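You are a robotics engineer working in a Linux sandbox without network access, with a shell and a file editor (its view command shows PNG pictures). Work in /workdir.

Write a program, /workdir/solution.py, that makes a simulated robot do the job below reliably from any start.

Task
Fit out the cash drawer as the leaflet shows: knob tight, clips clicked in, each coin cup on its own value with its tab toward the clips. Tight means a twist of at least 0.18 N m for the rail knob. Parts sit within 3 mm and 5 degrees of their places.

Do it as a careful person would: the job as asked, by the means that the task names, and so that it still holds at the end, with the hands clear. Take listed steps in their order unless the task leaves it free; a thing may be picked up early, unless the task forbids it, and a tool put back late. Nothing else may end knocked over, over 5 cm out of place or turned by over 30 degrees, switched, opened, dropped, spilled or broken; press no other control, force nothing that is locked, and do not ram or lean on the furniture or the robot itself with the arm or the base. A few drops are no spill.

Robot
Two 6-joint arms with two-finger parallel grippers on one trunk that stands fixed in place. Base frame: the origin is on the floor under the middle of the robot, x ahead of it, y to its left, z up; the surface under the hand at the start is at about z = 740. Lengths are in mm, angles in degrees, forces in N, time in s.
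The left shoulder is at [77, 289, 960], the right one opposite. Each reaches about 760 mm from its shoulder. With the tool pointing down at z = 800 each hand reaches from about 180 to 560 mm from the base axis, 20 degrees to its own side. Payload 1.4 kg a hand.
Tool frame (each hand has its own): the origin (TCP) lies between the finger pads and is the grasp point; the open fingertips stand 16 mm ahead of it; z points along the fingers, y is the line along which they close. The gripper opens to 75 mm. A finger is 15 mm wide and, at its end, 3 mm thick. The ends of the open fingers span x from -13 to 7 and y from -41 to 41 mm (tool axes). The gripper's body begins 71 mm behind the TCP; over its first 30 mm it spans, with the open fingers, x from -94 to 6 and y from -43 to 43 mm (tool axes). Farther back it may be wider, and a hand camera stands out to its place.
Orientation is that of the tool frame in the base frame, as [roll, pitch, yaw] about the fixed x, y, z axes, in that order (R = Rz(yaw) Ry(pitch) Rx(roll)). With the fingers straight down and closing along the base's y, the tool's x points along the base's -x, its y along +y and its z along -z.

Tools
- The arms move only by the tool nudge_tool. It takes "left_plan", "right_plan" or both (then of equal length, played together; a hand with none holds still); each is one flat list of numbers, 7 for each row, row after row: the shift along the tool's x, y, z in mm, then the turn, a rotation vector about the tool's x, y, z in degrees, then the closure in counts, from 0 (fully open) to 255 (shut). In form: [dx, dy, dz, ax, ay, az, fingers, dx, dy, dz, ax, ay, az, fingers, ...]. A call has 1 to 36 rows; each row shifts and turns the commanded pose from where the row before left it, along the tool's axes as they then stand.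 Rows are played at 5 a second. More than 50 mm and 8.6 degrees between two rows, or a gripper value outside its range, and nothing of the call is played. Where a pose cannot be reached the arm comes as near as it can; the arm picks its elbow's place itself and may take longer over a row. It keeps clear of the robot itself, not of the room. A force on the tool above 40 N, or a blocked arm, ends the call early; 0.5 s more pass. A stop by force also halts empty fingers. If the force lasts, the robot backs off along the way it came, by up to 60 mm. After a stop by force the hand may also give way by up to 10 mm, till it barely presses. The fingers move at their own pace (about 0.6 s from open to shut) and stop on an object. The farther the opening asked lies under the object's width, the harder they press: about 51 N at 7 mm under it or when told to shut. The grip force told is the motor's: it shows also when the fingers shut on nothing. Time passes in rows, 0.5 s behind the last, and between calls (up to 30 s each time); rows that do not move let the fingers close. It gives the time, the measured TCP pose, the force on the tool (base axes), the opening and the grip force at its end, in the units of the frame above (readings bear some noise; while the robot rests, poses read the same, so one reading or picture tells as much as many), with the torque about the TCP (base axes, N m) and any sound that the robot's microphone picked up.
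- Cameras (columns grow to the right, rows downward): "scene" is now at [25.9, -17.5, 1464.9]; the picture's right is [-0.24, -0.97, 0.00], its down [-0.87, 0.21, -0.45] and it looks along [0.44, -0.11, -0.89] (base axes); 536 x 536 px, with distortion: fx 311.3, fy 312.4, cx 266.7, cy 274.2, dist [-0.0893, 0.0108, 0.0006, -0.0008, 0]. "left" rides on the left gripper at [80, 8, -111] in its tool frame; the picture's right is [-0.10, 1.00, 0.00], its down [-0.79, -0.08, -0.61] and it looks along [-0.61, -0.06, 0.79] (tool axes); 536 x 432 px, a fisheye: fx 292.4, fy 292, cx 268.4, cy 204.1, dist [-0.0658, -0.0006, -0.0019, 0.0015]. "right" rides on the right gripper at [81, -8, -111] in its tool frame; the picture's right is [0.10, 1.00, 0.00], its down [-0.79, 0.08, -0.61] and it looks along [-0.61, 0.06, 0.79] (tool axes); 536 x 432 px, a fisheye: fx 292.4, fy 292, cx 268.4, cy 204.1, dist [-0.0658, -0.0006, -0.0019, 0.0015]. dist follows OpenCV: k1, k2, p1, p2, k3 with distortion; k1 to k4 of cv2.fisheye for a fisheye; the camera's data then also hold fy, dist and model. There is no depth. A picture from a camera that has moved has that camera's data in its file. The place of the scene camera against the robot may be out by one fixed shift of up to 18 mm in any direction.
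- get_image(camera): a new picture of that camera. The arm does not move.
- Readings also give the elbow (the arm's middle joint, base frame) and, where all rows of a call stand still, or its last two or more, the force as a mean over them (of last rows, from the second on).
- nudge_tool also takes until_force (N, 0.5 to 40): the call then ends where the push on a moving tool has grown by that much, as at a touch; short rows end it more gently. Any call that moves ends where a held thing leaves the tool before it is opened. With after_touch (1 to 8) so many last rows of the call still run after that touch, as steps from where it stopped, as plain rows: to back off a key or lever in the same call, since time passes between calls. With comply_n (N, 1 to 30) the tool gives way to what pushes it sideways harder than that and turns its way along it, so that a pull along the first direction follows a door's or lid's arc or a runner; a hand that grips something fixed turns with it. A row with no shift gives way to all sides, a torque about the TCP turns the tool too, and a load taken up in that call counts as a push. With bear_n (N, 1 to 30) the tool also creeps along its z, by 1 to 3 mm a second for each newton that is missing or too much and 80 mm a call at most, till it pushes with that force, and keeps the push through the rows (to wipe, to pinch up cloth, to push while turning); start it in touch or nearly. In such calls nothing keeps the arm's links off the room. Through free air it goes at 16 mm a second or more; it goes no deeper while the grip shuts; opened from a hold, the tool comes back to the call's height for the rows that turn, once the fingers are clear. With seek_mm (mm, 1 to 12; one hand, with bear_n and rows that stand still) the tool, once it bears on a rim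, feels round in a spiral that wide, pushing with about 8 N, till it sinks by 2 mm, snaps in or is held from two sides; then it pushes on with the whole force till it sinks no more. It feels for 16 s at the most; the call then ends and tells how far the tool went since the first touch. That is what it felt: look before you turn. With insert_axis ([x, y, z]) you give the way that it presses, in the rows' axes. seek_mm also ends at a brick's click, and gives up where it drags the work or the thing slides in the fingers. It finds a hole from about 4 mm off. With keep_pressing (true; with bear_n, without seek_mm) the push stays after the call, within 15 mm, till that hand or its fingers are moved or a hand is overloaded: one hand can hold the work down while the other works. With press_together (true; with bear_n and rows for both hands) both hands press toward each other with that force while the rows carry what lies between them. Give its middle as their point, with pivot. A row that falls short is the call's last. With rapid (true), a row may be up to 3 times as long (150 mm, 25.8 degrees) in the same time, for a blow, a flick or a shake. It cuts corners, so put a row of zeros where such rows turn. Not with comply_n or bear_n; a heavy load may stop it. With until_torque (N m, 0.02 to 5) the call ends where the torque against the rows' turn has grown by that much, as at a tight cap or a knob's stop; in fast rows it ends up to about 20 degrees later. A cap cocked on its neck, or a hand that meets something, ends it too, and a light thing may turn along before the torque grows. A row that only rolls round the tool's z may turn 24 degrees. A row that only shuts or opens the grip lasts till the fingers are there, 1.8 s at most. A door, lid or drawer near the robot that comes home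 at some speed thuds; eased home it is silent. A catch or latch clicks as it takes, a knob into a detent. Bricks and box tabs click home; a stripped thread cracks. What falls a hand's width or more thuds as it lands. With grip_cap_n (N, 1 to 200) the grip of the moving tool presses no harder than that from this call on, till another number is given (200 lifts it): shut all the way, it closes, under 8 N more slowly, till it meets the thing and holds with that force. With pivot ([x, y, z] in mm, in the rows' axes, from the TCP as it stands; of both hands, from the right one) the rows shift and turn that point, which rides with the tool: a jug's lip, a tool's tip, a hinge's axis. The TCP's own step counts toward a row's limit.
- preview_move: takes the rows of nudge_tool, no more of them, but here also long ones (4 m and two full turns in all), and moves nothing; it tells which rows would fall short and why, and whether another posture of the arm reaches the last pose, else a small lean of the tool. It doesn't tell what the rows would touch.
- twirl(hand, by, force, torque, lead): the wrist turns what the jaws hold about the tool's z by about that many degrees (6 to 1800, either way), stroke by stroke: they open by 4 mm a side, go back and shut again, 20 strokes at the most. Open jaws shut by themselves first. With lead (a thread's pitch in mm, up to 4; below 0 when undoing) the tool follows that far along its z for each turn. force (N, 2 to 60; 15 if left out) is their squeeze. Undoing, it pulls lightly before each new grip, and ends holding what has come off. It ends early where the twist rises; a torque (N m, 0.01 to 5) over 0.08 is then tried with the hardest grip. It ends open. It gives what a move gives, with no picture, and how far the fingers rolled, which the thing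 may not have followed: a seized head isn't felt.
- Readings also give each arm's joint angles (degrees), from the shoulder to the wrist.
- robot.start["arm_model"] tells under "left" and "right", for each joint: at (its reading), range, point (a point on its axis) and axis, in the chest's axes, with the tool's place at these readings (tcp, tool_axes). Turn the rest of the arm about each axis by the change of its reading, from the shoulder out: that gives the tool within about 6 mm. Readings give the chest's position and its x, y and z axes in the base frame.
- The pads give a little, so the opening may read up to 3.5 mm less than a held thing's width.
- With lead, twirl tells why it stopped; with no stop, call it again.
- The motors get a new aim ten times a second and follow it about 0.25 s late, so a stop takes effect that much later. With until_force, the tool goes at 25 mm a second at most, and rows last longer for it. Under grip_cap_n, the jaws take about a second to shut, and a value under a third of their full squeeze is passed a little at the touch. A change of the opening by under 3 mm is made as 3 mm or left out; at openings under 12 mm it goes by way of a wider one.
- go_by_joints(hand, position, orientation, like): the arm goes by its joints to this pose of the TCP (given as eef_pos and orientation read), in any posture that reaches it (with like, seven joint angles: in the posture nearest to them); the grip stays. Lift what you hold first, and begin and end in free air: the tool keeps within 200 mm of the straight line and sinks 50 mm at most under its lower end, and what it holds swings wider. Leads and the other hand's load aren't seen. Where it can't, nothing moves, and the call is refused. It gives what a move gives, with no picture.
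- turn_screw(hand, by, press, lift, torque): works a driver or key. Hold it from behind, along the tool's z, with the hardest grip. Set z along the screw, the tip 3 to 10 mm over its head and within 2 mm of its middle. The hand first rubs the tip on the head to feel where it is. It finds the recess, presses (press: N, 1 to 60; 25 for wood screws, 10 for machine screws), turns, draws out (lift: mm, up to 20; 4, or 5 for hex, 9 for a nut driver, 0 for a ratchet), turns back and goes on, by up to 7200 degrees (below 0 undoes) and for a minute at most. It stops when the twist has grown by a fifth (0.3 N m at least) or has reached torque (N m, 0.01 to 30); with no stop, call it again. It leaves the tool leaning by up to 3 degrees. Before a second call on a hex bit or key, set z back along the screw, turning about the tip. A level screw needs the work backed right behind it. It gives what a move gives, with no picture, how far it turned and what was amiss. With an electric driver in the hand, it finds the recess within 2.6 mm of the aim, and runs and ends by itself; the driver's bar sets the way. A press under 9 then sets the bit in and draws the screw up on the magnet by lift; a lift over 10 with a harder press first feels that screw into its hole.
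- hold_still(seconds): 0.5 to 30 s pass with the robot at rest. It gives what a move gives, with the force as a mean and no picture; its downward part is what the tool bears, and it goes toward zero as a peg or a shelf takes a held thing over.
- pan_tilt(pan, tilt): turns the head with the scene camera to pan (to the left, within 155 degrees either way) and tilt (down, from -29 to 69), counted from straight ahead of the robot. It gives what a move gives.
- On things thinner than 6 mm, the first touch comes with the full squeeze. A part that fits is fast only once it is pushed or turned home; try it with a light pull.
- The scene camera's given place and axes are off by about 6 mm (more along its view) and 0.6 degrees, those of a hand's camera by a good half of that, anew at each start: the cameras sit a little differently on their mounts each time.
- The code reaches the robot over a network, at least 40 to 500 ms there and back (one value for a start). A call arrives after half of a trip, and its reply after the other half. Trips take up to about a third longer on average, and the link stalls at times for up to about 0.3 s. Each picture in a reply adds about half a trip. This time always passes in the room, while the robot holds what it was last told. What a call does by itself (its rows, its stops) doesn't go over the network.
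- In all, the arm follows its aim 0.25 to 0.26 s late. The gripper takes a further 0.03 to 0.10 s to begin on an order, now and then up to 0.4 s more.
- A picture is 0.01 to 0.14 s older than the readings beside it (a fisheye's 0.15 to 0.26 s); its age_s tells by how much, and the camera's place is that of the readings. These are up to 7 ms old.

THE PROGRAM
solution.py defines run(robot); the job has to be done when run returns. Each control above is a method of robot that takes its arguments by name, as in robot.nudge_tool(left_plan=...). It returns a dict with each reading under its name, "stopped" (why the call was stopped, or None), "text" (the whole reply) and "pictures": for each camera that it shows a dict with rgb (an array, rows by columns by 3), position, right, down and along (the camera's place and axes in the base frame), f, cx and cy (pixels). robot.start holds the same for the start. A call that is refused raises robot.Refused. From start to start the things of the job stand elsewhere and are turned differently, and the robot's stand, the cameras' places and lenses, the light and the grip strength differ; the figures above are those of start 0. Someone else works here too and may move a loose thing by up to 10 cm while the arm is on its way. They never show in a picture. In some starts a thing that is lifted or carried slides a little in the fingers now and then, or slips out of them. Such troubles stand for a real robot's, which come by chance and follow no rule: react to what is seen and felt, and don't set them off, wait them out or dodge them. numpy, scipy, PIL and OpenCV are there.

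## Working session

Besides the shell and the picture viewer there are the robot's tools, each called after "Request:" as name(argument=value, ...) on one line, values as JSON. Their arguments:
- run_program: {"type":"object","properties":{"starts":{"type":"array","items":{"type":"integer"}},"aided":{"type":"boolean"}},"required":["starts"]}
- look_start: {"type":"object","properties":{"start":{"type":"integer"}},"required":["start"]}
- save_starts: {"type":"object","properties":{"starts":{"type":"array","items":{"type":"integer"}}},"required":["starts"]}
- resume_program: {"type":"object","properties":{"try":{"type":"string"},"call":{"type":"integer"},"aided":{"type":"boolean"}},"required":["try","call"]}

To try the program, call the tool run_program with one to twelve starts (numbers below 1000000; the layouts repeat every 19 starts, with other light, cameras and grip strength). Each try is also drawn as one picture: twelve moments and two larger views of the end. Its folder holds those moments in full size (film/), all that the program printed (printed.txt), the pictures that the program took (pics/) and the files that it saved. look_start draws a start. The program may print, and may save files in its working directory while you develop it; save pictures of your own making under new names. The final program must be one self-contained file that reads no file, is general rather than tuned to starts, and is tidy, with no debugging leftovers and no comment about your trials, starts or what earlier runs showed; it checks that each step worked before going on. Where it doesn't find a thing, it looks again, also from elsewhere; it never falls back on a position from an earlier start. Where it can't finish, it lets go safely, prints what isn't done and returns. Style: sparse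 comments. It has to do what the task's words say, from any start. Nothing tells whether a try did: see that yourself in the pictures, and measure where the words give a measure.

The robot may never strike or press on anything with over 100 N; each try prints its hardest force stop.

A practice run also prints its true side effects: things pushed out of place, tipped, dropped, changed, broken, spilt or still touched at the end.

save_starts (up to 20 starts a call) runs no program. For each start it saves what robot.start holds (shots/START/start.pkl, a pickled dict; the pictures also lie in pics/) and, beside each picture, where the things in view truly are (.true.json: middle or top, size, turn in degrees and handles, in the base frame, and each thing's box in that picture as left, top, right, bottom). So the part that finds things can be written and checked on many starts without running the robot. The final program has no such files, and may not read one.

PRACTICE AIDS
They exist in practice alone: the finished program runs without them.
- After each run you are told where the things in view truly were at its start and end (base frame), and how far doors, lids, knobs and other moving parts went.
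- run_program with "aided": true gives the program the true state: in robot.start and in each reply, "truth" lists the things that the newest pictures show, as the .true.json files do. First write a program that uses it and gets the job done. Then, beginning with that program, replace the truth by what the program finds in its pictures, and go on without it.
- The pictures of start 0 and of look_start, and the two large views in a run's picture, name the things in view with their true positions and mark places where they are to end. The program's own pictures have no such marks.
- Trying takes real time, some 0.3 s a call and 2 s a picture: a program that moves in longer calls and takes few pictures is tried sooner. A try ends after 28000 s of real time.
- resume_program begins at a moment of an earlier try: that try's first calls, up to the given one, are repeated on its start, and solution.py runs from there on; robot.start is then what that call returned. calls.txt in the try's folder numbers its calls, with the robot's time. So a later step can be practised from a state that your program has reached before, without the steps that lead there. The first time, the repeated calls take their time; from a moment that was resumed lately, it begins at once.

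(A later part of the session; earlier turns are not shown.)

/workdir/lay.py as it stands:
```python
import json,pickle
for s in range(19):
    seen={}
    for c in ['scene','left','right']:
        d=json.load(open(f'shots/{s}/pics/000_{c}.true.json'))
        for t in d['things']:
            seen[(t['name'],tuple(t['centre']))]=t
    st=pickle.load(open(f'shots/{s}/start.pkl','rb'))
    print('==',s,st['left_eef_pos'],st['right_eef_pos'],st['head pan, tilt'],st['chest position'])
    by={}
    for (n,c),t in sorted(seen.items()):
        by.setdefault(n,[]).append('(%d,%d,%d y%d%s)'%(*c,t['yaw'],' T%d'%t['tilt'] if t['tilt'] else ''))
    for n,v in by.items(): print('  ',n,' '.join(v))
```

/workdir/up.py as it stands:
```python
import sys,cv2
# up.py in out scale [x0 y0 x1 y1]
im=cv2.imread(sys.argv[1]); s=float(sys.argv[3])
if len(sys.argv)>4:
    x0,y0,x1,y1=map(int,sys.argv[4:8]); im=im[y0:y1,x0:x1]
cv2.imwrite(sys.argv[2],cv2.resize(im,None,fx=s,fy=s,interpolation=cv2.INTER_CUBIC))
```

Request:
run_program(starts=[12], aided=true)

```text
start 12: the program ran to its end; ended at 52 s after 41 calls; force stops 3, the hardest at 53 N; side effects: none; picture: runs/003_start12/film.png
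truly, at the start (base frame, mm): note divider middle [290.0, 275.0, 774.0], turned -90.0 degrees; note divider middle [290.0, 315.0, 774.0], turned -90.0 degrees; note divider middle [290.0, 355.0, 774.0], turned -90.0 degrees; clip rail middle [375.0, 460.0, 767.0], turned 0.0 degrees; coin cup middle [526.0, -371.0, 780.0], turned -32.0 degrees; coin cup middle [289.0, -164.0, 780.0], turned -44.0 degrees; coin cup middle [514.0, -274.0, 780.0], turned 58.0 degrees; coin cup middle [255.0, -270.0, 780.0], turned 24.0 degrees; coin cup middle [399.0, -324.0, 780.0], turned 51.0 degrees; coin cup middle [503.0, -142.0, 780.0], turned 24.0 degrees; coin cup middle [260.0, -385.0, 777.0], turned 30.0 degrees; coin cup middle [415.0, -175.0, 780.0], turned -90.0 degrees; rail knob middle [593.0, 205.0, 753.0], turned -42.0 degrees; note clip middle [475.0, 404.0, 787.0], turned -90.0 degrees; note clip middle [474.0, 360.0, 787.0], turned -90.0 degrees; note clip middle [475.0, 316.0, 787.0], turned -90.0 degrees
truly, at the end (base frame, mm): note divider middle [290.0, 289.0, 774.0], turned -90.0 degrees; note divider middle [290.0, 329.0, 774.0], turned -90.0 degrees; note divider middle [290.0, 369.0, 774.0], turned -90.0 degrees; clip rail middle [375.0, 473.0, 767.0], turned 0.0 degrees; coin cup middle [524.0, -368.0, 778.0], turned -31.0 degrees; coin cup middle [288.0, -151.0, 780.0], turned -44.0 degrees; coin cup middle [513.0, -261.0, 780.0], turned 58.0 degrees; coin cup middle [254.0, -256.0, 780.0], turned 24.0 degrees; coin cup middle [398.0, -311.0, 780.0], turned 51.0 degrees; coin cup middle [502.0, -129.0, 780.0], turned 24.0 degrees; coin cup middle [259.0, -375.0, 776.0], turned 34.0 degrees; coin cup middle [414.0, -162.0, 780.0], turned -90.0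 degrees; rail knob middle [593.0, 205.0, 753.0], turned -42.0 degrees; note clip middle [475.0, 417.0, 787.0], turned -90.0 degrees; note clip middle [475.0, 373.0, 787.0], turned -90.0 degrees; note clip middle [474.0, 329.0, 787.0], turned -88.0 degrees
es: [[1.0, 0.0, 0.0], [0.0, 1.0, 0.0], [0.0, 0.0, 1.0]]
head pan, tilt: [3.0, 40.0]
taken dict_keys(['stopped', 'text', 'taken', 'truth', 'pictures'])
1.0216090679168701
left cmd [540. 170. 930.] err [-1.4  0.4 -0.1] [ 0.2  0.2 -0.2] F [-6.3, 2.1, -1.2] None t 8.7 []
left cmd [560. 150. 900.] err [-2.3  0.7 -0.6] [ 0.2  0.4 -0.2] F [-6.0, 2.2, 0.4] None t 10.7 []
left cmd [560.  80. 900.] err [-0.2  0.7  0.8] [-0.3 -0.2  0.3] F [-5.8, 2.2, -1.5] None t 12.8 []
left cmd [560.  80. 850.] err [-0.3 -0.5  1.5] [-0.1  0.2  0.3] F [-1.7, 0.9, 1.9] None t 14.9 []
left cmd [480.  80. 900.] err [ 29.4   0.4 -18.4] [ -7.2 -17.1  -2. ] F [-3.3, 1.0, 1.0] None t 17.5 []
left cmd [480.  80. 850.] err [ 42.   -6.1 -16.8] [ -7.  -16.4  -1.8] F [5.8, -2.2, 0.9] None t 19.5 []
left cmd [400.  80. 870.] err [ 39.5  -0.4 -39.6] [ -6.5 -16.8  -2. ] F [-7.8, 4.4, -0.2] None t 22.0 []
left cmd [330.  80. 870.] err [ 41.9   1.2 -61.9] [ -6.3 -16.6  -2.2] F [6.3, -2.3, -1.4] None t 24.3 []
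left cmd [300. 315. 870.] err [  70.  -142.8  -47.8] [-37.1 -15.    7.4] F [-4.8, -0.5, 0.8] stopped in row 6 (left hand): the force on the tool passed its limit at 50 N (the readings are from after the stop); the commanded pose is now the measured one t 27.2 []
left cmd [290. 315. 830.] err [  92.8 -165.8  -34.7] [-36.3 -17.8   6.3] F [-2.0, 1.1, 28.8] None t 29.2 []
left cmd [470. 380. 880.] err [  38.7 -125.7  -35.9] [-36.6  -9.8  10.8] F [-7.9, -2.8, 6.6] None t 32.0 []
left cmd [450. 380. 860.] err [  55.1 -135.4  -23.8] [-40.8  -5.1   5.5] F [-5.4, -1.8, 1.4] stopped in row 4 (left hand): the force on the tool passed its limit at 53 N (the readings are from after the stop); the commanded pose is now the measured one t 34.5 []
left cmd [380. 460. 850.] err [ 114.5 -210.7   -5.9] [-54.1 -25.6  12.6] F [0.7, -0.4, 7.5] stopped in row 5 (left hand): the force on the tool passed its limit at 53 N (the readings are from after the stop); the commanded pose is now the measured one t 37.2 []
left cmd [380. 420. 850.] err [ 109.  -189.    12.6] [-50.3 -24.4  11.2] F [5.2, 1.7, -3.5] None t 40.6 []
right cmd [ 400. -175.  880.] err [ 0.2 -0.8  0.4] [0.3 0.1 0.1] F [-7.5, -2.6, -0.8] None t 43.7 []
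right cmd [ 380. -175.  840.] err [-0.1 -0.2 -0.8] [0.3 0.7 0.3] F [4.0, 2.0, 0.4] None t 46.0 []
right cmd [ 330. -175.  830.] err [-0.4 -0.8 -1.2] [0.1 0.4 0.2] F [4.1, 1.8, -1.2] None t 48.0 []
right cmd [ 430. -175.  860.] err [  7.8   4.  -14.2] [  1.2 -11.3  -0.3] F [-7.3, -1.3, -2.9] None t 50.9 []
```

```bash
cd /workdir; ls runs/003_start12 runs/003_start12/pics; head -70 runs/003_start12/printed.txt; cat runs/003_start12/calls.txt | cut -c1-200 | head -20
```

```text
runs/003_start12:
calls.txt
film
film.png
pics
printed.txt
solution.py

runs/003_start12/pics:
000_left.json
000_left.png
000_right.json
000_right.png
000_scene.json
000_scene.png
003_scene.json
003_scene.png
005_scene.json
005_scene.png
007_left.json
007_left.png
009_left.json
009_left.png
012_left.json
012_left.png
014_left.json
014_left.png
017_left.json
017_left.png
019_left.json
019_left.png
021_left.json
021_left.png
024_left.json
024_left.png
026_left.json
026_left.png
028_left.json
028_left.png
031_left.json
031_left.png
033_left.json
033_left.png
036_left.json
036_left.png
039_left.json
039_left.png
041_right.json
041_right.png
044_right.json
044_right.png
046_right.json
046_right.png
048_right.json
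048_right.png
['Refused', 'start']
left cmd [330. 400. 980.] err [0.8 1.4 0.7] [ 0.6 -0.3  0. ] F [-4.0, -1.5, -2.1] None t 1.4 []
time_s: 1.4
left_eef_pos: [330.8, 401.4, 980.7]
left_orientation: [179.4, 0.3, 180.0]
left_force: [-4.0, -1.5, -2.1]
left_torque: [0.02, -0.04, 0.06]
left_finger_gap: 75.0
left_grasp_force: 0.2
left_joint angles: [-17.6, 12.4, 0.0, 90.6, 76.6, 90.4, -17.6]
left_elbow: [133.0, 322.9, 1218.0]
right_eef_pos: [296.7, -399.4, 976.0]
right_orientation: [-179.5, -0.5, 179.8]
right_force: [0.6, 0.0, 0.0]
right_torque: [-0.04, 0.0, 0.01]
right_finger_gap: 75.0
right_grasp_force: 0.0
right_joint angles: [-19.2, 5.9, 0.0, 99.4, 75.1, 90.6, -19.0]
right_elbow: [104.8, -315.0, 1222.8]
left joints allow a turn about the tool's z of: [100.0, -140.0]
chest position: [0.1, -0.1, 960.0]
chest axes: [[1.0, 0.0, 0.0], [0.0, 1.0, 0.0], [0.0, 0.0, 1.0]]
head pan, tilt: [0.0, 55.5]
0.8255290985107422
time_s: 3.0
left_eef_pos: [331.0, 401.6, 980.7]
left_orientation: [179.4, 0.3, -179.9]
left_force: [-4.8, -1.1, -1.7]
left_torque: [0.1, -0.05, 0.02]
left_finger_gap: 75.0
left_grasp_force: 0.1
left_joint angles: [-17.7, 12.4, 0.0, 90.6, 76.5, 90.5, -17.6]
left_elbow: [133.0, 322.9, 1218.0]
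right_eef_pos: [296.7, -399.4, 976.0]
right_orientation: [-179.5, -0.5, 179.8]
right_force: [0.1, 0.3, 0.2]
right_torque: [-0.01, -0.01, 0.01]
right_finger_gap: 75.0
right_grasp_force: 0.0
right_joint angles: [-19.2, 5.9, 0.0, 99.4, 75.1, 90.6, -19.0]
right_elbow: [104.8, -315.0, 1222.8]
chest position: [0.1, -0.1, 960.0]
chest axes: [[1.0, 0.0, 0.0], [0.0, 1.0, 0.0], [0.0, 0.0, 1.0]]
head pan, tilt: [3.0, 40.0]
taken dict_keys(['stopped', 'text', 'taken', 'truth', 'pictures'])
1.0216090679168701
left cmd [540. 170. 930.] err [-1.4  0.4 -0.1] [ 0.2  0.2 -0.2] F [-6.3, 2.1, -1.2] None t 8.7 []
left cmd [560. 150. 900.] err [-2.3  0.7 -0.6] [ 0.2  0.4 -0.2] F [-6.0, 2.2, 0.4] None t 10.7 []
left cmd [560.  80. 900.] err [-0.2  0.7  0.8] [-0.3 -0.2  0.3] F [-5.8, 2.2, -1.5] None t 12.8 []
left cmd [560.  80. 850.] err [-0.3 -0.5  1.5] [-0.1  0.2  0.3] F [-1.7, 0.9, 1.9] None t 14.9 []
left cmd [480.  80. 900.] err [ 29.4   0.4 -18.4] [ -7.2 -17.1  -2. ] F [-3.3, 1.0, 1.0] None t 17.5 []
left cmd [480.  80. 850.] err [ 42.   -6.1 -16.8] [ -7.  -16.4  -1.8] F [5.8, -2.2, 0.9] None t 19.5 []
left cmd [400.  80. 870.] err [ 39.5  -0.4 -39.6] [ -6.5 -16.8  -2. ] F [-7.8, 4.4, -0.2] None t 22.0 []
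left cmd [330.  80. 870.] err [ 41.9   1.2 -61.9] [ -6.3 -16.6  -2.2] F [6.3, -2.3, -1.4] None t 24.3 []
left cmd [300. 315. 870.] err [  70.  -142.8  -47.8] [-37.1 -15.    7.4] F [-4.8, -0.5, 0.8] stopped in row 6 (left hand): the force on the tool passed its limit at 50 N (the readings are from after the stop); the commanded pose is now the measured one t 27.2 []
left cmd [290. 315. 830.] err [  92.8 -165.8  -34.7] [-36.3 -17.8   6.3] F [-2.0, 1.1, 28.8] None t 29.2 []
left cmd [470. 380. 880.] err [  38.7 -125.7  -35.9] [-36.6  -9.8  10.8] F [-7.9, -2.8, 6.6] None t 32.0 []
left cmd [450. 380. 860.] err [  55.1 -135.4  -23.8] [-40.8  -5.1   5.5] F [-5.4, -1.8, 1.4] stopped in row 4 (left hand): the force on the tool passed its limit at 53 N (the readings are from after the stop); the commanded pose is now the measured one t 34.5 []
left cmd [380. 460. 850.] err [ 114.5 -210.7   -5.9] [-54.1 -25.6  12.6] F [0.7, -0.4, 7.5] stopped in row 5 (left hand): the force on the tool passed its limit at 53 N (the readings are from after the stop); the commanded pose is now the measured one t 37.2 []
left cmd [380. 420. 850.] err [ 109.  -189.    12.6] [-50.3 -24.4  11.2] F [5.2, 1.7, -3.5] None t 40.6 []
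right cmd [ 400. -175.  880.] err [ 0.2 -0.8  0.4] [0.3 0.1 0.1] F [-7.5, -2.6, -0.8] None t 43.7 []
right cmd [ 380. -175.  840.] err [-0.1 -0.2 -0.8] [0.3 0.7 0.3] F [4.0, 2.0, 0.4] None t 46.0 []
right cmd [ 330. -175.  830.] err [-0.4 -0.8 -1.2] [0.1 0.4 0.2] F [4.1, 1.8, -1.2] None t 48.0 []
right cmd [ 430. -175.  860.] err [  7.8   4.  -14.2] [  1.2 -11.3  -0.3] F [-7.3, -1.3, -2.9] None t 50.9 []
1 1.4 s nudge_tool
2 3.0 s pan_tilt
3 3.5 s get_image
4 5.4 s pan_tilt
5 5.9 s get_image
6 8.7 s nudge_tool
7 9.0 s get_image
8 10.7 s nudge_tool
9 11.2 s get_image
10 12.8 s nudge_tool
11 13.3 s get_image
12 14.9 s nudge_tool
13 15.3 s get_image
14 17.5 s nudge_tool
15 17.9 s get_image
16 19.5 s nudge_tool
17 20.1 s get_image
18 22.0 s nudge_tool
19 22.5 s get_image
20 24.3 s nudge_tool
```

View /workdir/runs/003_start12/film.png

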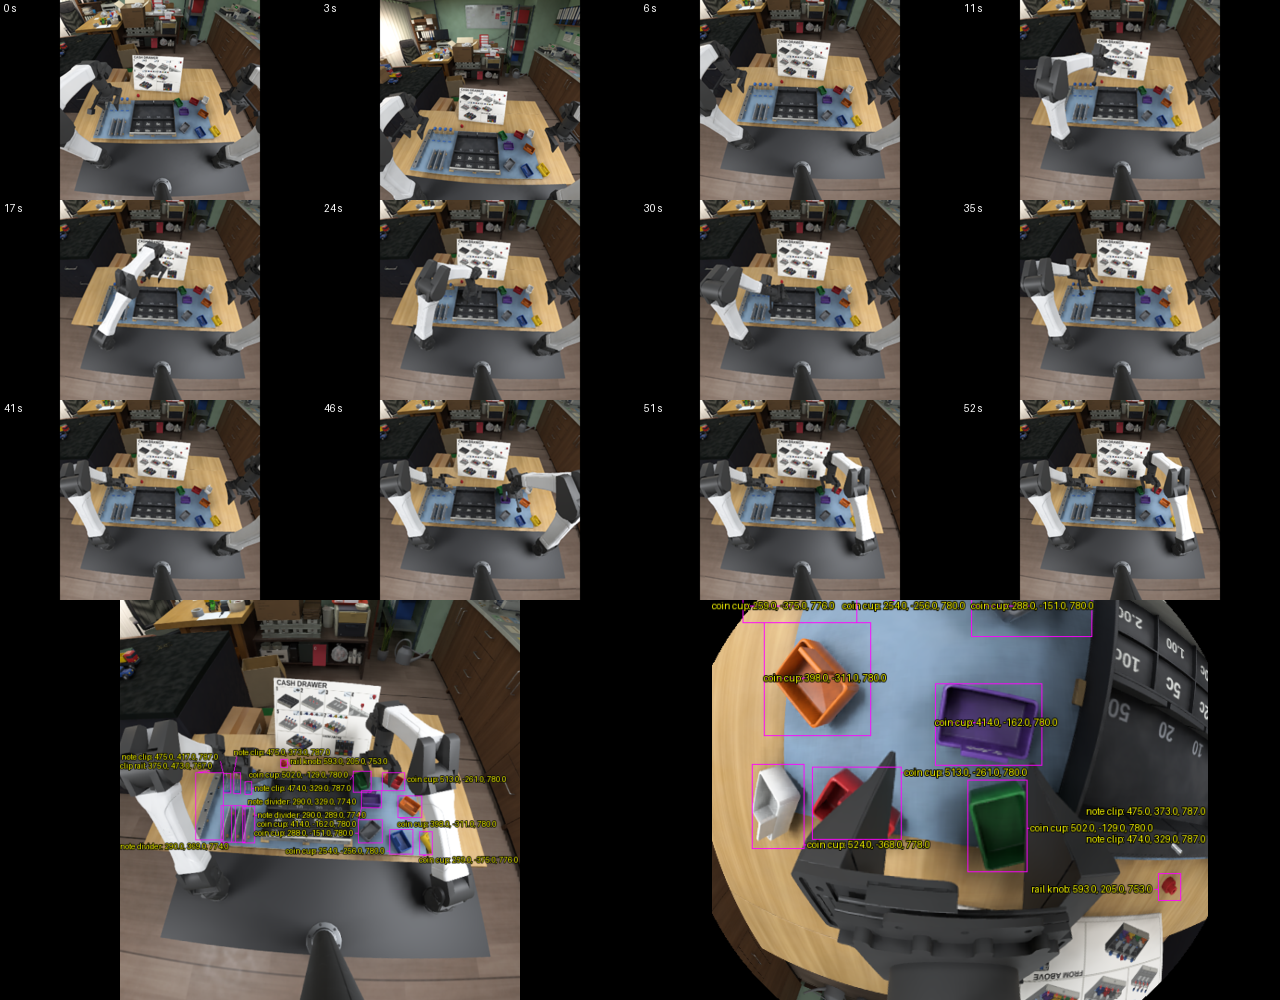

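```bash
cd /workdir; cat > mont.py <<'E'
import sys,cv2,numpy as np
# mont.py out cols scale files...   (hand pictures are turned upright)
out=sys.argv[1]; cols=int(sys.argv[2]); s=float(sys.argv[3]); ims=[]
for f in sys.argv[4:]:
    im=cv2.imread(f)
    if f.endswith('left.png') or f.endswith('right.png'): im=im[::-1,::-1].copy()
    im=cv2.resize(im,None,fx=s,fy=s,interpolation=cv2.INTER_CUBIC if s>1 else cv2.INTER_AREA)
    cv2.putText(im,f.split('/')[-1][:-4],(4,14),0,0.5,(0,255,255),1); ims.append(im)
H=max(i.shape[0] for i in ims); W=max(i.shape[1] for i in ims)
M=np.zeros((H*((len(ims)+cols-1)//cols),W*cols,3),np.uint8)
for k,i in enumerate(ims): M[k//cols*H:k//cols*H+i.shape[0],k%cols*W:k%cols*W+i.shape[1]]=i
cv2.imwrite(out,M)
E
P=runs/003_start12/pics; python3 mont.py v/a.png 2 1.6 $P/007_left.png $P/009_left.png $P/012_left.png $P/014_left.png
```

```text
(no output)
```

View /workdir/v/a.png

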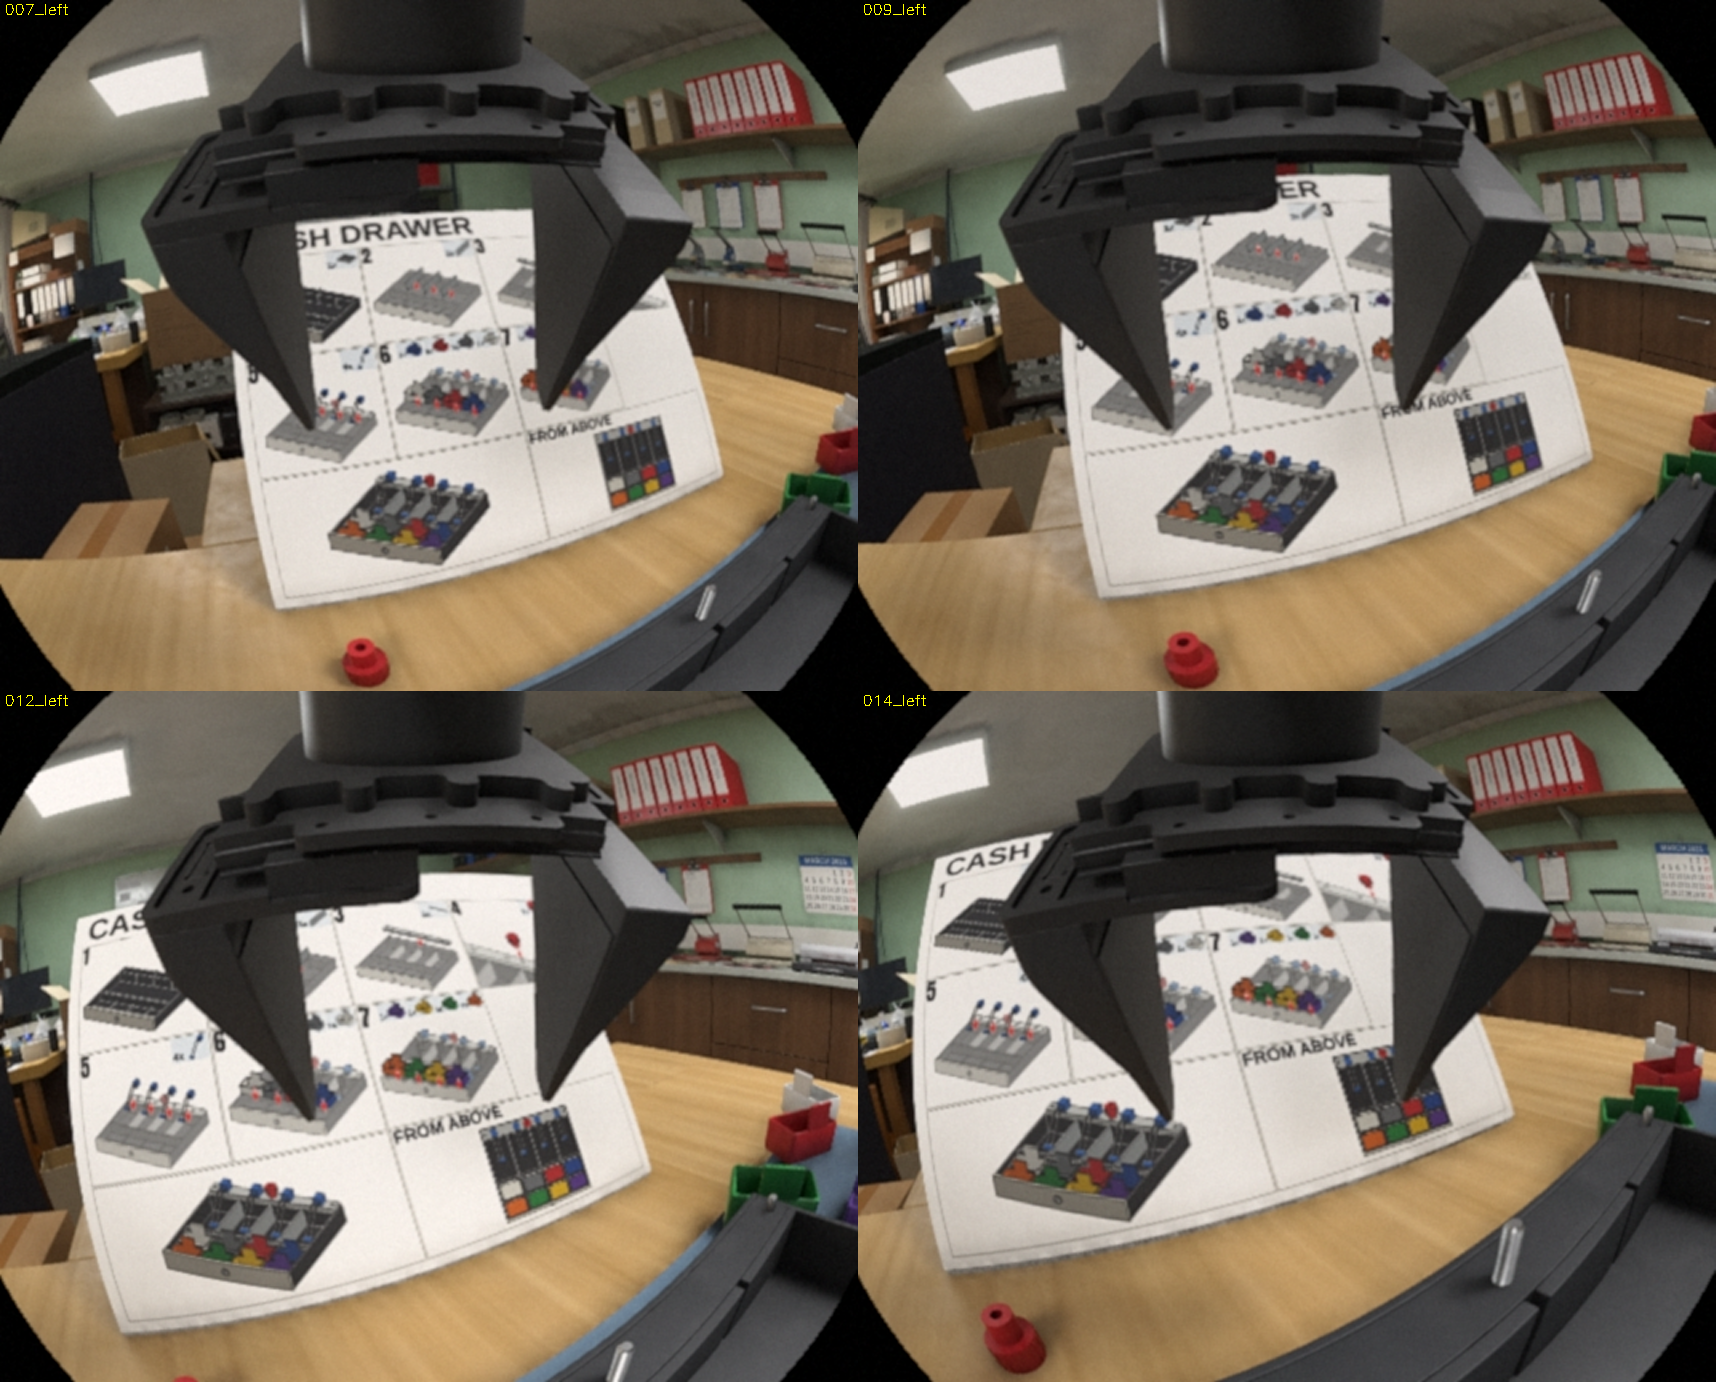

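```bash
cd /workdir; P=runs/003_start12/pics; python3 mont.py v/a.png 2 1.6 $P/019_left.png $P/021_left.png $P/024_left.png $P/031_left.png;  python3 mont.py v/b.png 2 1.6 $P/041_right.png $P/044_right.png $P/046_right.png $P/039_left.png
```

```text
(no output)
```

View /workdir/v/a.png

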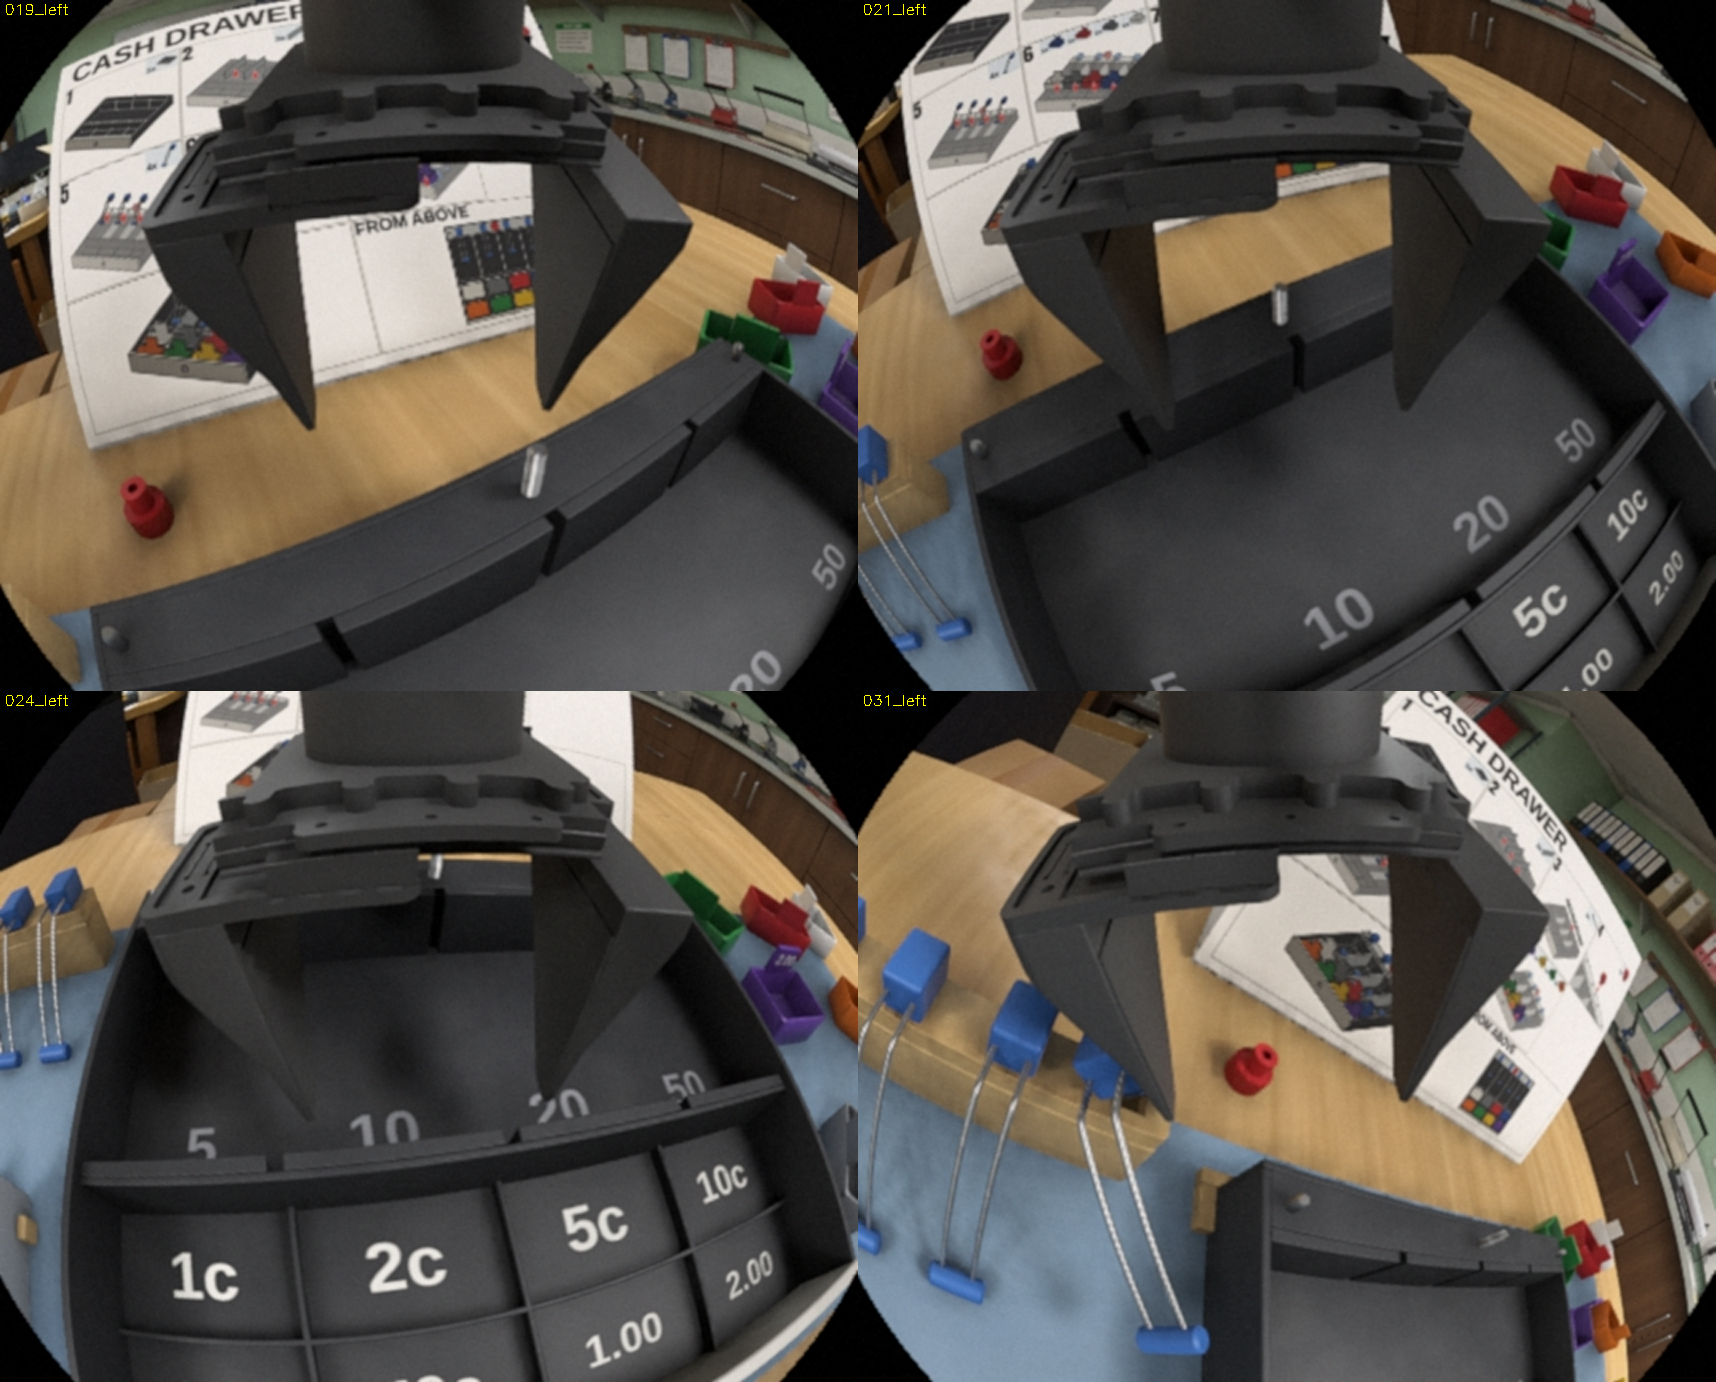

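View /workdir/v/b.png

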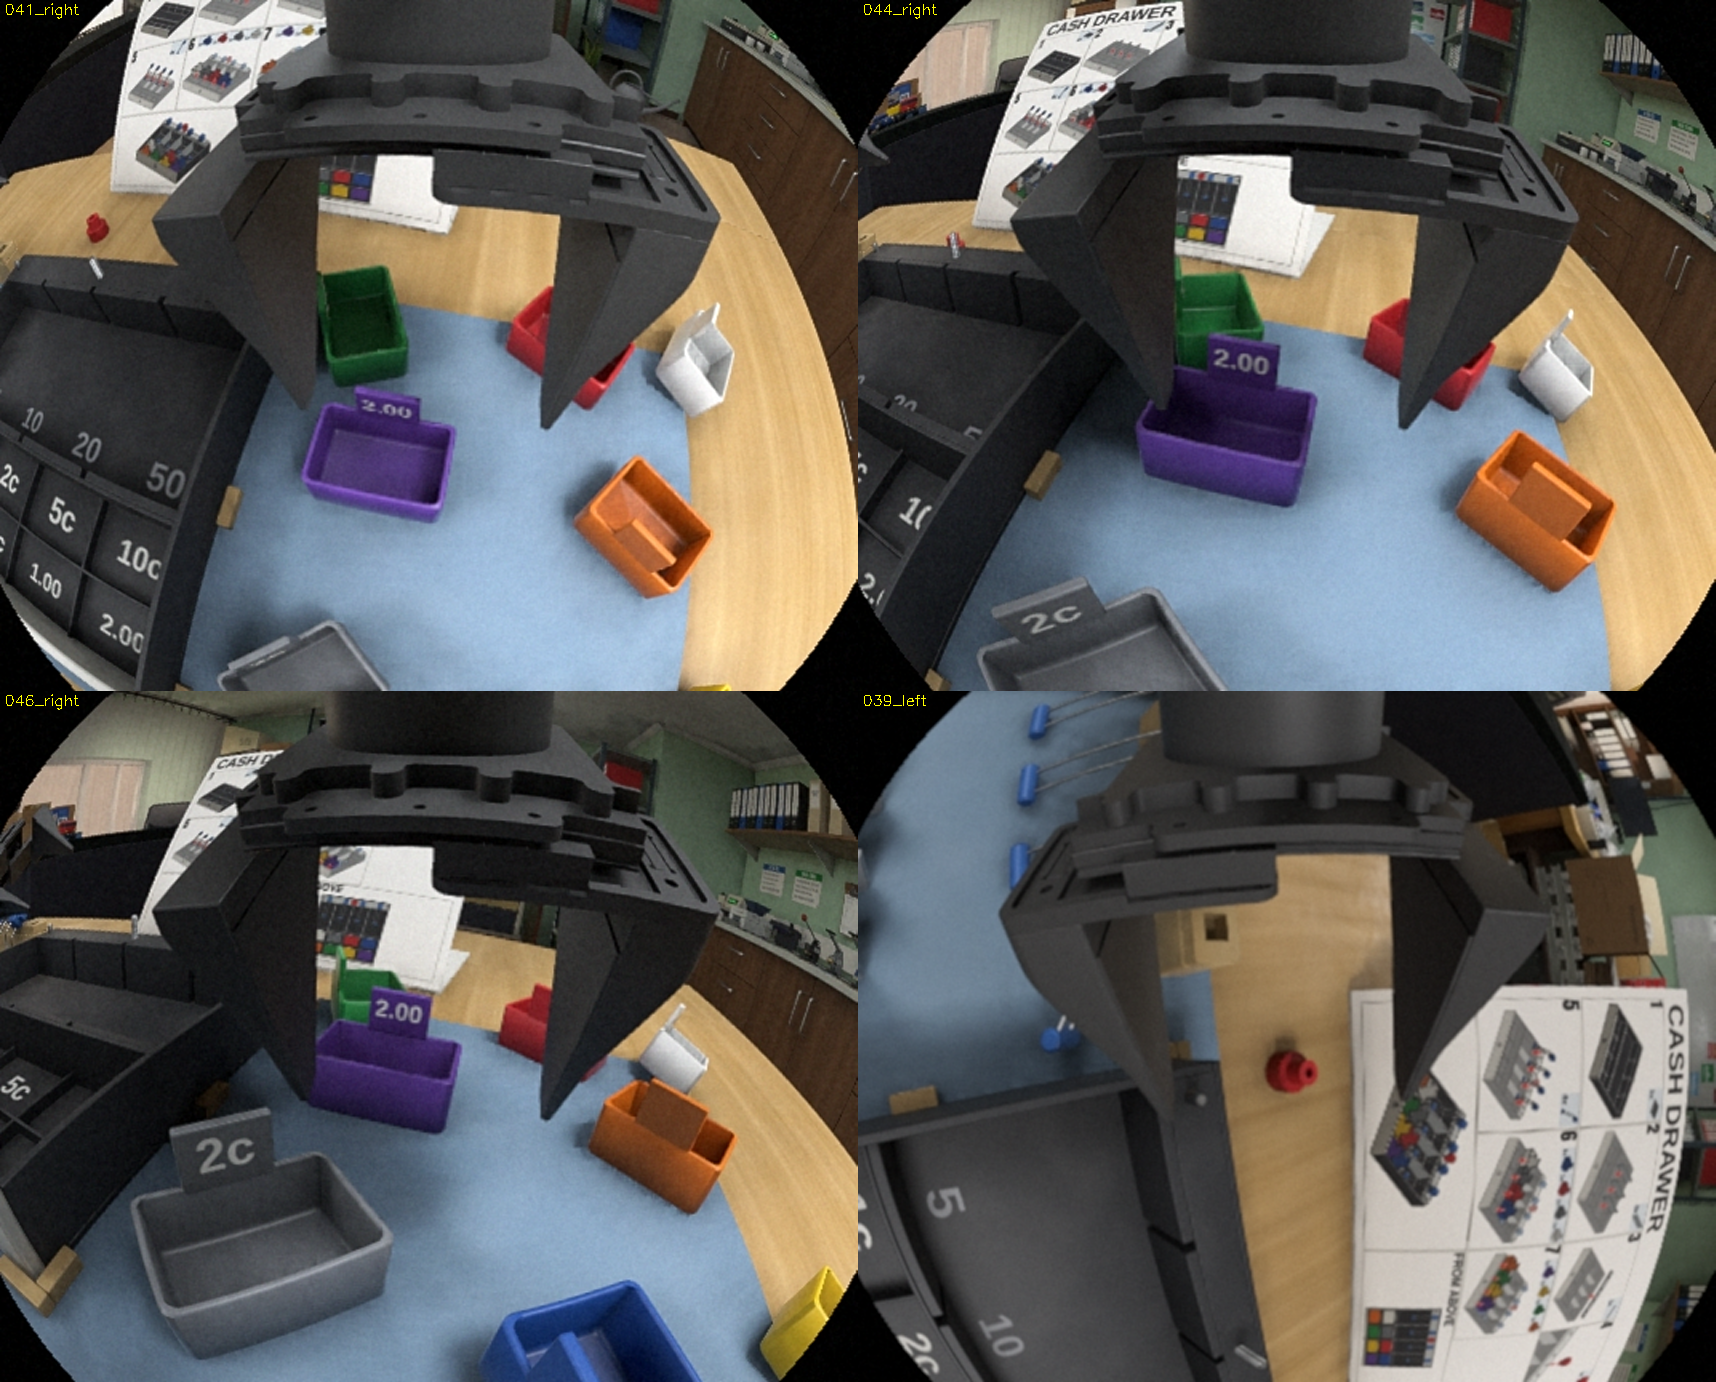

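```bash
cd /workdir
cat > kin_test.py <<'E'
import pickle,numpy as np
from scipy.spatial.transform import Rotation as Rot
np.set_printoptions(precision=2,suppress=True,linewidth=150)
for s in [0,1,2,8,12]:
  st=pickle.load(open(f'shots/{s}/start.pkl','rb'))
  for side in ['left','right']:
    m=st['arm_model'][side]
    P=np.array(m['point']);A=np.array(m['axis']);at=np.array(m['at'])
    q=np.array([0,0,0,90,90,90,0.])
    T=np.eye(4); out=[]
    for i in range(7):
        if i==2: continue
        out.append((T[:3,:3]@P[i]+T[:3,3], T[:3,:3]@A[i]))
        R=Rot.from_rotvec(A[i]/np.linalg.norm(A[i])*(q[i]-at[i]),degrees=True).as_matrix()
        M=np.eye(4);M[:3,:3]=R;M[:3,3]=P[i]-R@P[i];T=T@M
    if s in(0,12):
        for o in out: print(o)
    print(s,side,T[:3,:3]@m['tcp']+T[:3,3], (T[:3,:3]@np.array(m['tool_axes']).T).T.ravel())
    c=st['pictures'][side]; R=Rot.from_euler('xyz',st[side+'_orientation'],degrees=True).as_matrix()
    print('   cam',R.T@(np.array(c['position'])-st[side+'_eef_pos']),R.T@c['right'],R.T@c['along'],c['f'],c['cx'],c['cy'],c['dist'])
  c=st['pictures']['scene'];print('scene',c['position'],c['f'],c['cx'],c['cy'],c['dist'])
E
python3 kin_test.py
```

```text
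(array([ 60. , 300. , -40.9]), array([ 0.,  0., -1.]))
(array([ 80.03, 300.03,   0.  ]), array([-0.,  1.,  0.]))
(array([ 80.03, 299.98, 263.96]), array([-0.,  1., -0.]))
(array([325.01, 299.94, 323.95]), array([-0.,  1.,  0.]))
(array([364.5 , 299.97, 249.96]), array([ 1.,  0., -0.]))
(array([325.06, 300.03, 214.65]), array([ 0., -0.,  1.]))
0 left [281.02 300.04  83.73] [-1. -0.  0. -0.  1.  0. -0.  0. -1.]
   cam [  80.65    7.11 -110.95] [-0.1  1.   0. ] [-0.61 -0.06  0.79] 292.4 268.4 204.1 [-0.07 -0.   -0.    0.  ]
(array([  60. , -300. ,  -40.9]), array([0., 0., 1.]))
(array([  79.95, -299.97,    0.  ]), array([0., 1., 0.]))
(array([  79.99, -299.95,  264.  ]), array([0., 1., 0.]))
(array([ 325.02, -299.92,  324.04]), array([ 0.,  1., -0.]))
(array([ 364.53, -300.03,  249.98]), array([-1.,  0.,  0.]))
(array([ 324.98, -300.  ,  214.74]), array([-0.,  0., -1.]))
0 right [ 280.98 -300.03   83.67] [-1.  0.  0.  0.  1.  0. -0.  0. -1.]
   cam [  80.14   -7.51 -110.46] [0.1 1.  0. ] [-0.61  0.06  0.79] 292.4 268.4 204.1 [-0.07 -0.   -0.    0.  ]
scene [  25.9  -17.5 1464.9] 311.3 266.7 274.2 [-0.09  0.01  0.   -0.    0.  ]
1 left [281.01 299.95  83.74] [-1. -0.  0. -0.  1. -0. -0. -0. -1.]
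   cam [  79.56    7.08 -111.46] [-0.1  1.   0. ] [-0.61 -0.06  0.79] 292.4 268.4 204.1 [-0.07 -0.   -0.    0.  ]
1 right [ 281.04 -299.97   83.75] [-1. -0. -0. -0.  1.  0.  0.  0. -1.]
   cam [  80.13   -6.95 -110.65] [0.09 1.   0.  ] [-0.61  0.06  0.79] 292.4 268.4 204.1 [-0.07 -0.   -0.    0.  ]
scene [  19.5  -28.8 1463. ] 315.3 266.7 274.2 [-0.09  0.01  0.   -0.    0.  ]
2 left [281.   300.03  83.75] [-1.  0. -0.  0.  1.  0.  0.  0. -1.]
   cam [  80.95    6.86 -111.16] [-0.1  1.  -0. ] [-0.61 -0.06  0.79] 292.4 268.4 204.1 [-0.07 -0.   -0.    0.  ]
2 right [ 280.95 -299.95   83.74] [-1. -0.  0. -0.  1. -0. -0. -0. -1.]
   cam [  79.56   -7.85 -110.67] [ 0.1  1.  -0. ] [-0.61  0.06  0.79] 292.4 268.4 204.1 [-0.07 -0.   -0.    0.  ]
scene [  26.     0.2 1463.3] 302.0 266.7 274.2 [-0.09  0.01  0.   -0.    0.  ]
8 left [280.96 300.02  83.68] [-1. -0.  0.  0.  1.  0. -0.  0. -1.]
   cam [  79.37    8.16 -111.51] [-0.1  1.  -0. ] [-0.61 -0.06  0.79] 292.4 268.4 204.1 [-0.07 -0.   -0.    0.  ]
8 right [ 281.02 -300.03   83.68] [-1. -0.  0. -0.  1.  0.  0.  0. -1.]
   cam [  79.65   -6.92 -108.79] [ 0.1  1.  -0. ] [-0.61  0.06  0.79] 292.4 268.4 204.1 [-0.07 -0.   -0.    0.  ]
scene [  21.6  -19.7 1462.1] 259.1 266.7 274.2 [-0.09  0.01  0.   -0.    0.  ]
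(array([ 60. , 300. , -40.9]), array([ 0.,  0., -1.]))
(array([ 80.02, 300.  ,   0.  ]), array([-0.,  1.,  0.]))
(array([ 80.03, 299.95, 263.96]), array([-0.,  1., -0.]))
(array([325.03, 300.  , 324.02]), array([-0.,  1., -0.]))
(array([364.51, 299.99, 250.03]), array([ 1.,  0., -0.]))
(array([324.98, 300.02, 214.72]), array([0., 0., 1.]))
12 left [280.97 300.05  83.72] [-1.  0.  0.  0.  1. -0. -0. -0. -1.]
   cam [  81.14    8.31 -110.93] [-0.1  1.  -0. ] [-0.61 -0.06  0.79] 292.4 268.4 204.1 [-0.07 -0.   -0.    0.  ]
(array([  60. , -300. ,  -40.9]), array([0., 0., 1.]))
(array([  79.99, -299.94,    0.  ]), array([-0.,  1.,  0.]))
(array([  79.99, -300.04,  264.  ]), array([-0.,  1.,  0.]))
(array([ 324.98, -299.98,  324.  ]), array([-0.,  1., -0.]))
(array([ 364.5 , -300.05,  250.02]), array([-1., -0.,  0.]))
(array([ 325.01, -300.02,  214.69]), array([-0., -0., -1.]))
12 right [ 280.97 -300.02   83.69] [-1.  0.  0.  0.  1.  0. -0. -0. -1.]
   cam [  80.54   -8.94 -110.63] [ 0.1  1.  -0. ] [-0.61  0.06  0.79] 292.4 268.4 204.1 [-0.07 -0.   -0.    0.  ]
scene [  39.1    0.1 1475.3] 270.7 266.7 274.2 [-0.09  0.01  0.   -0.    0.  ]
```

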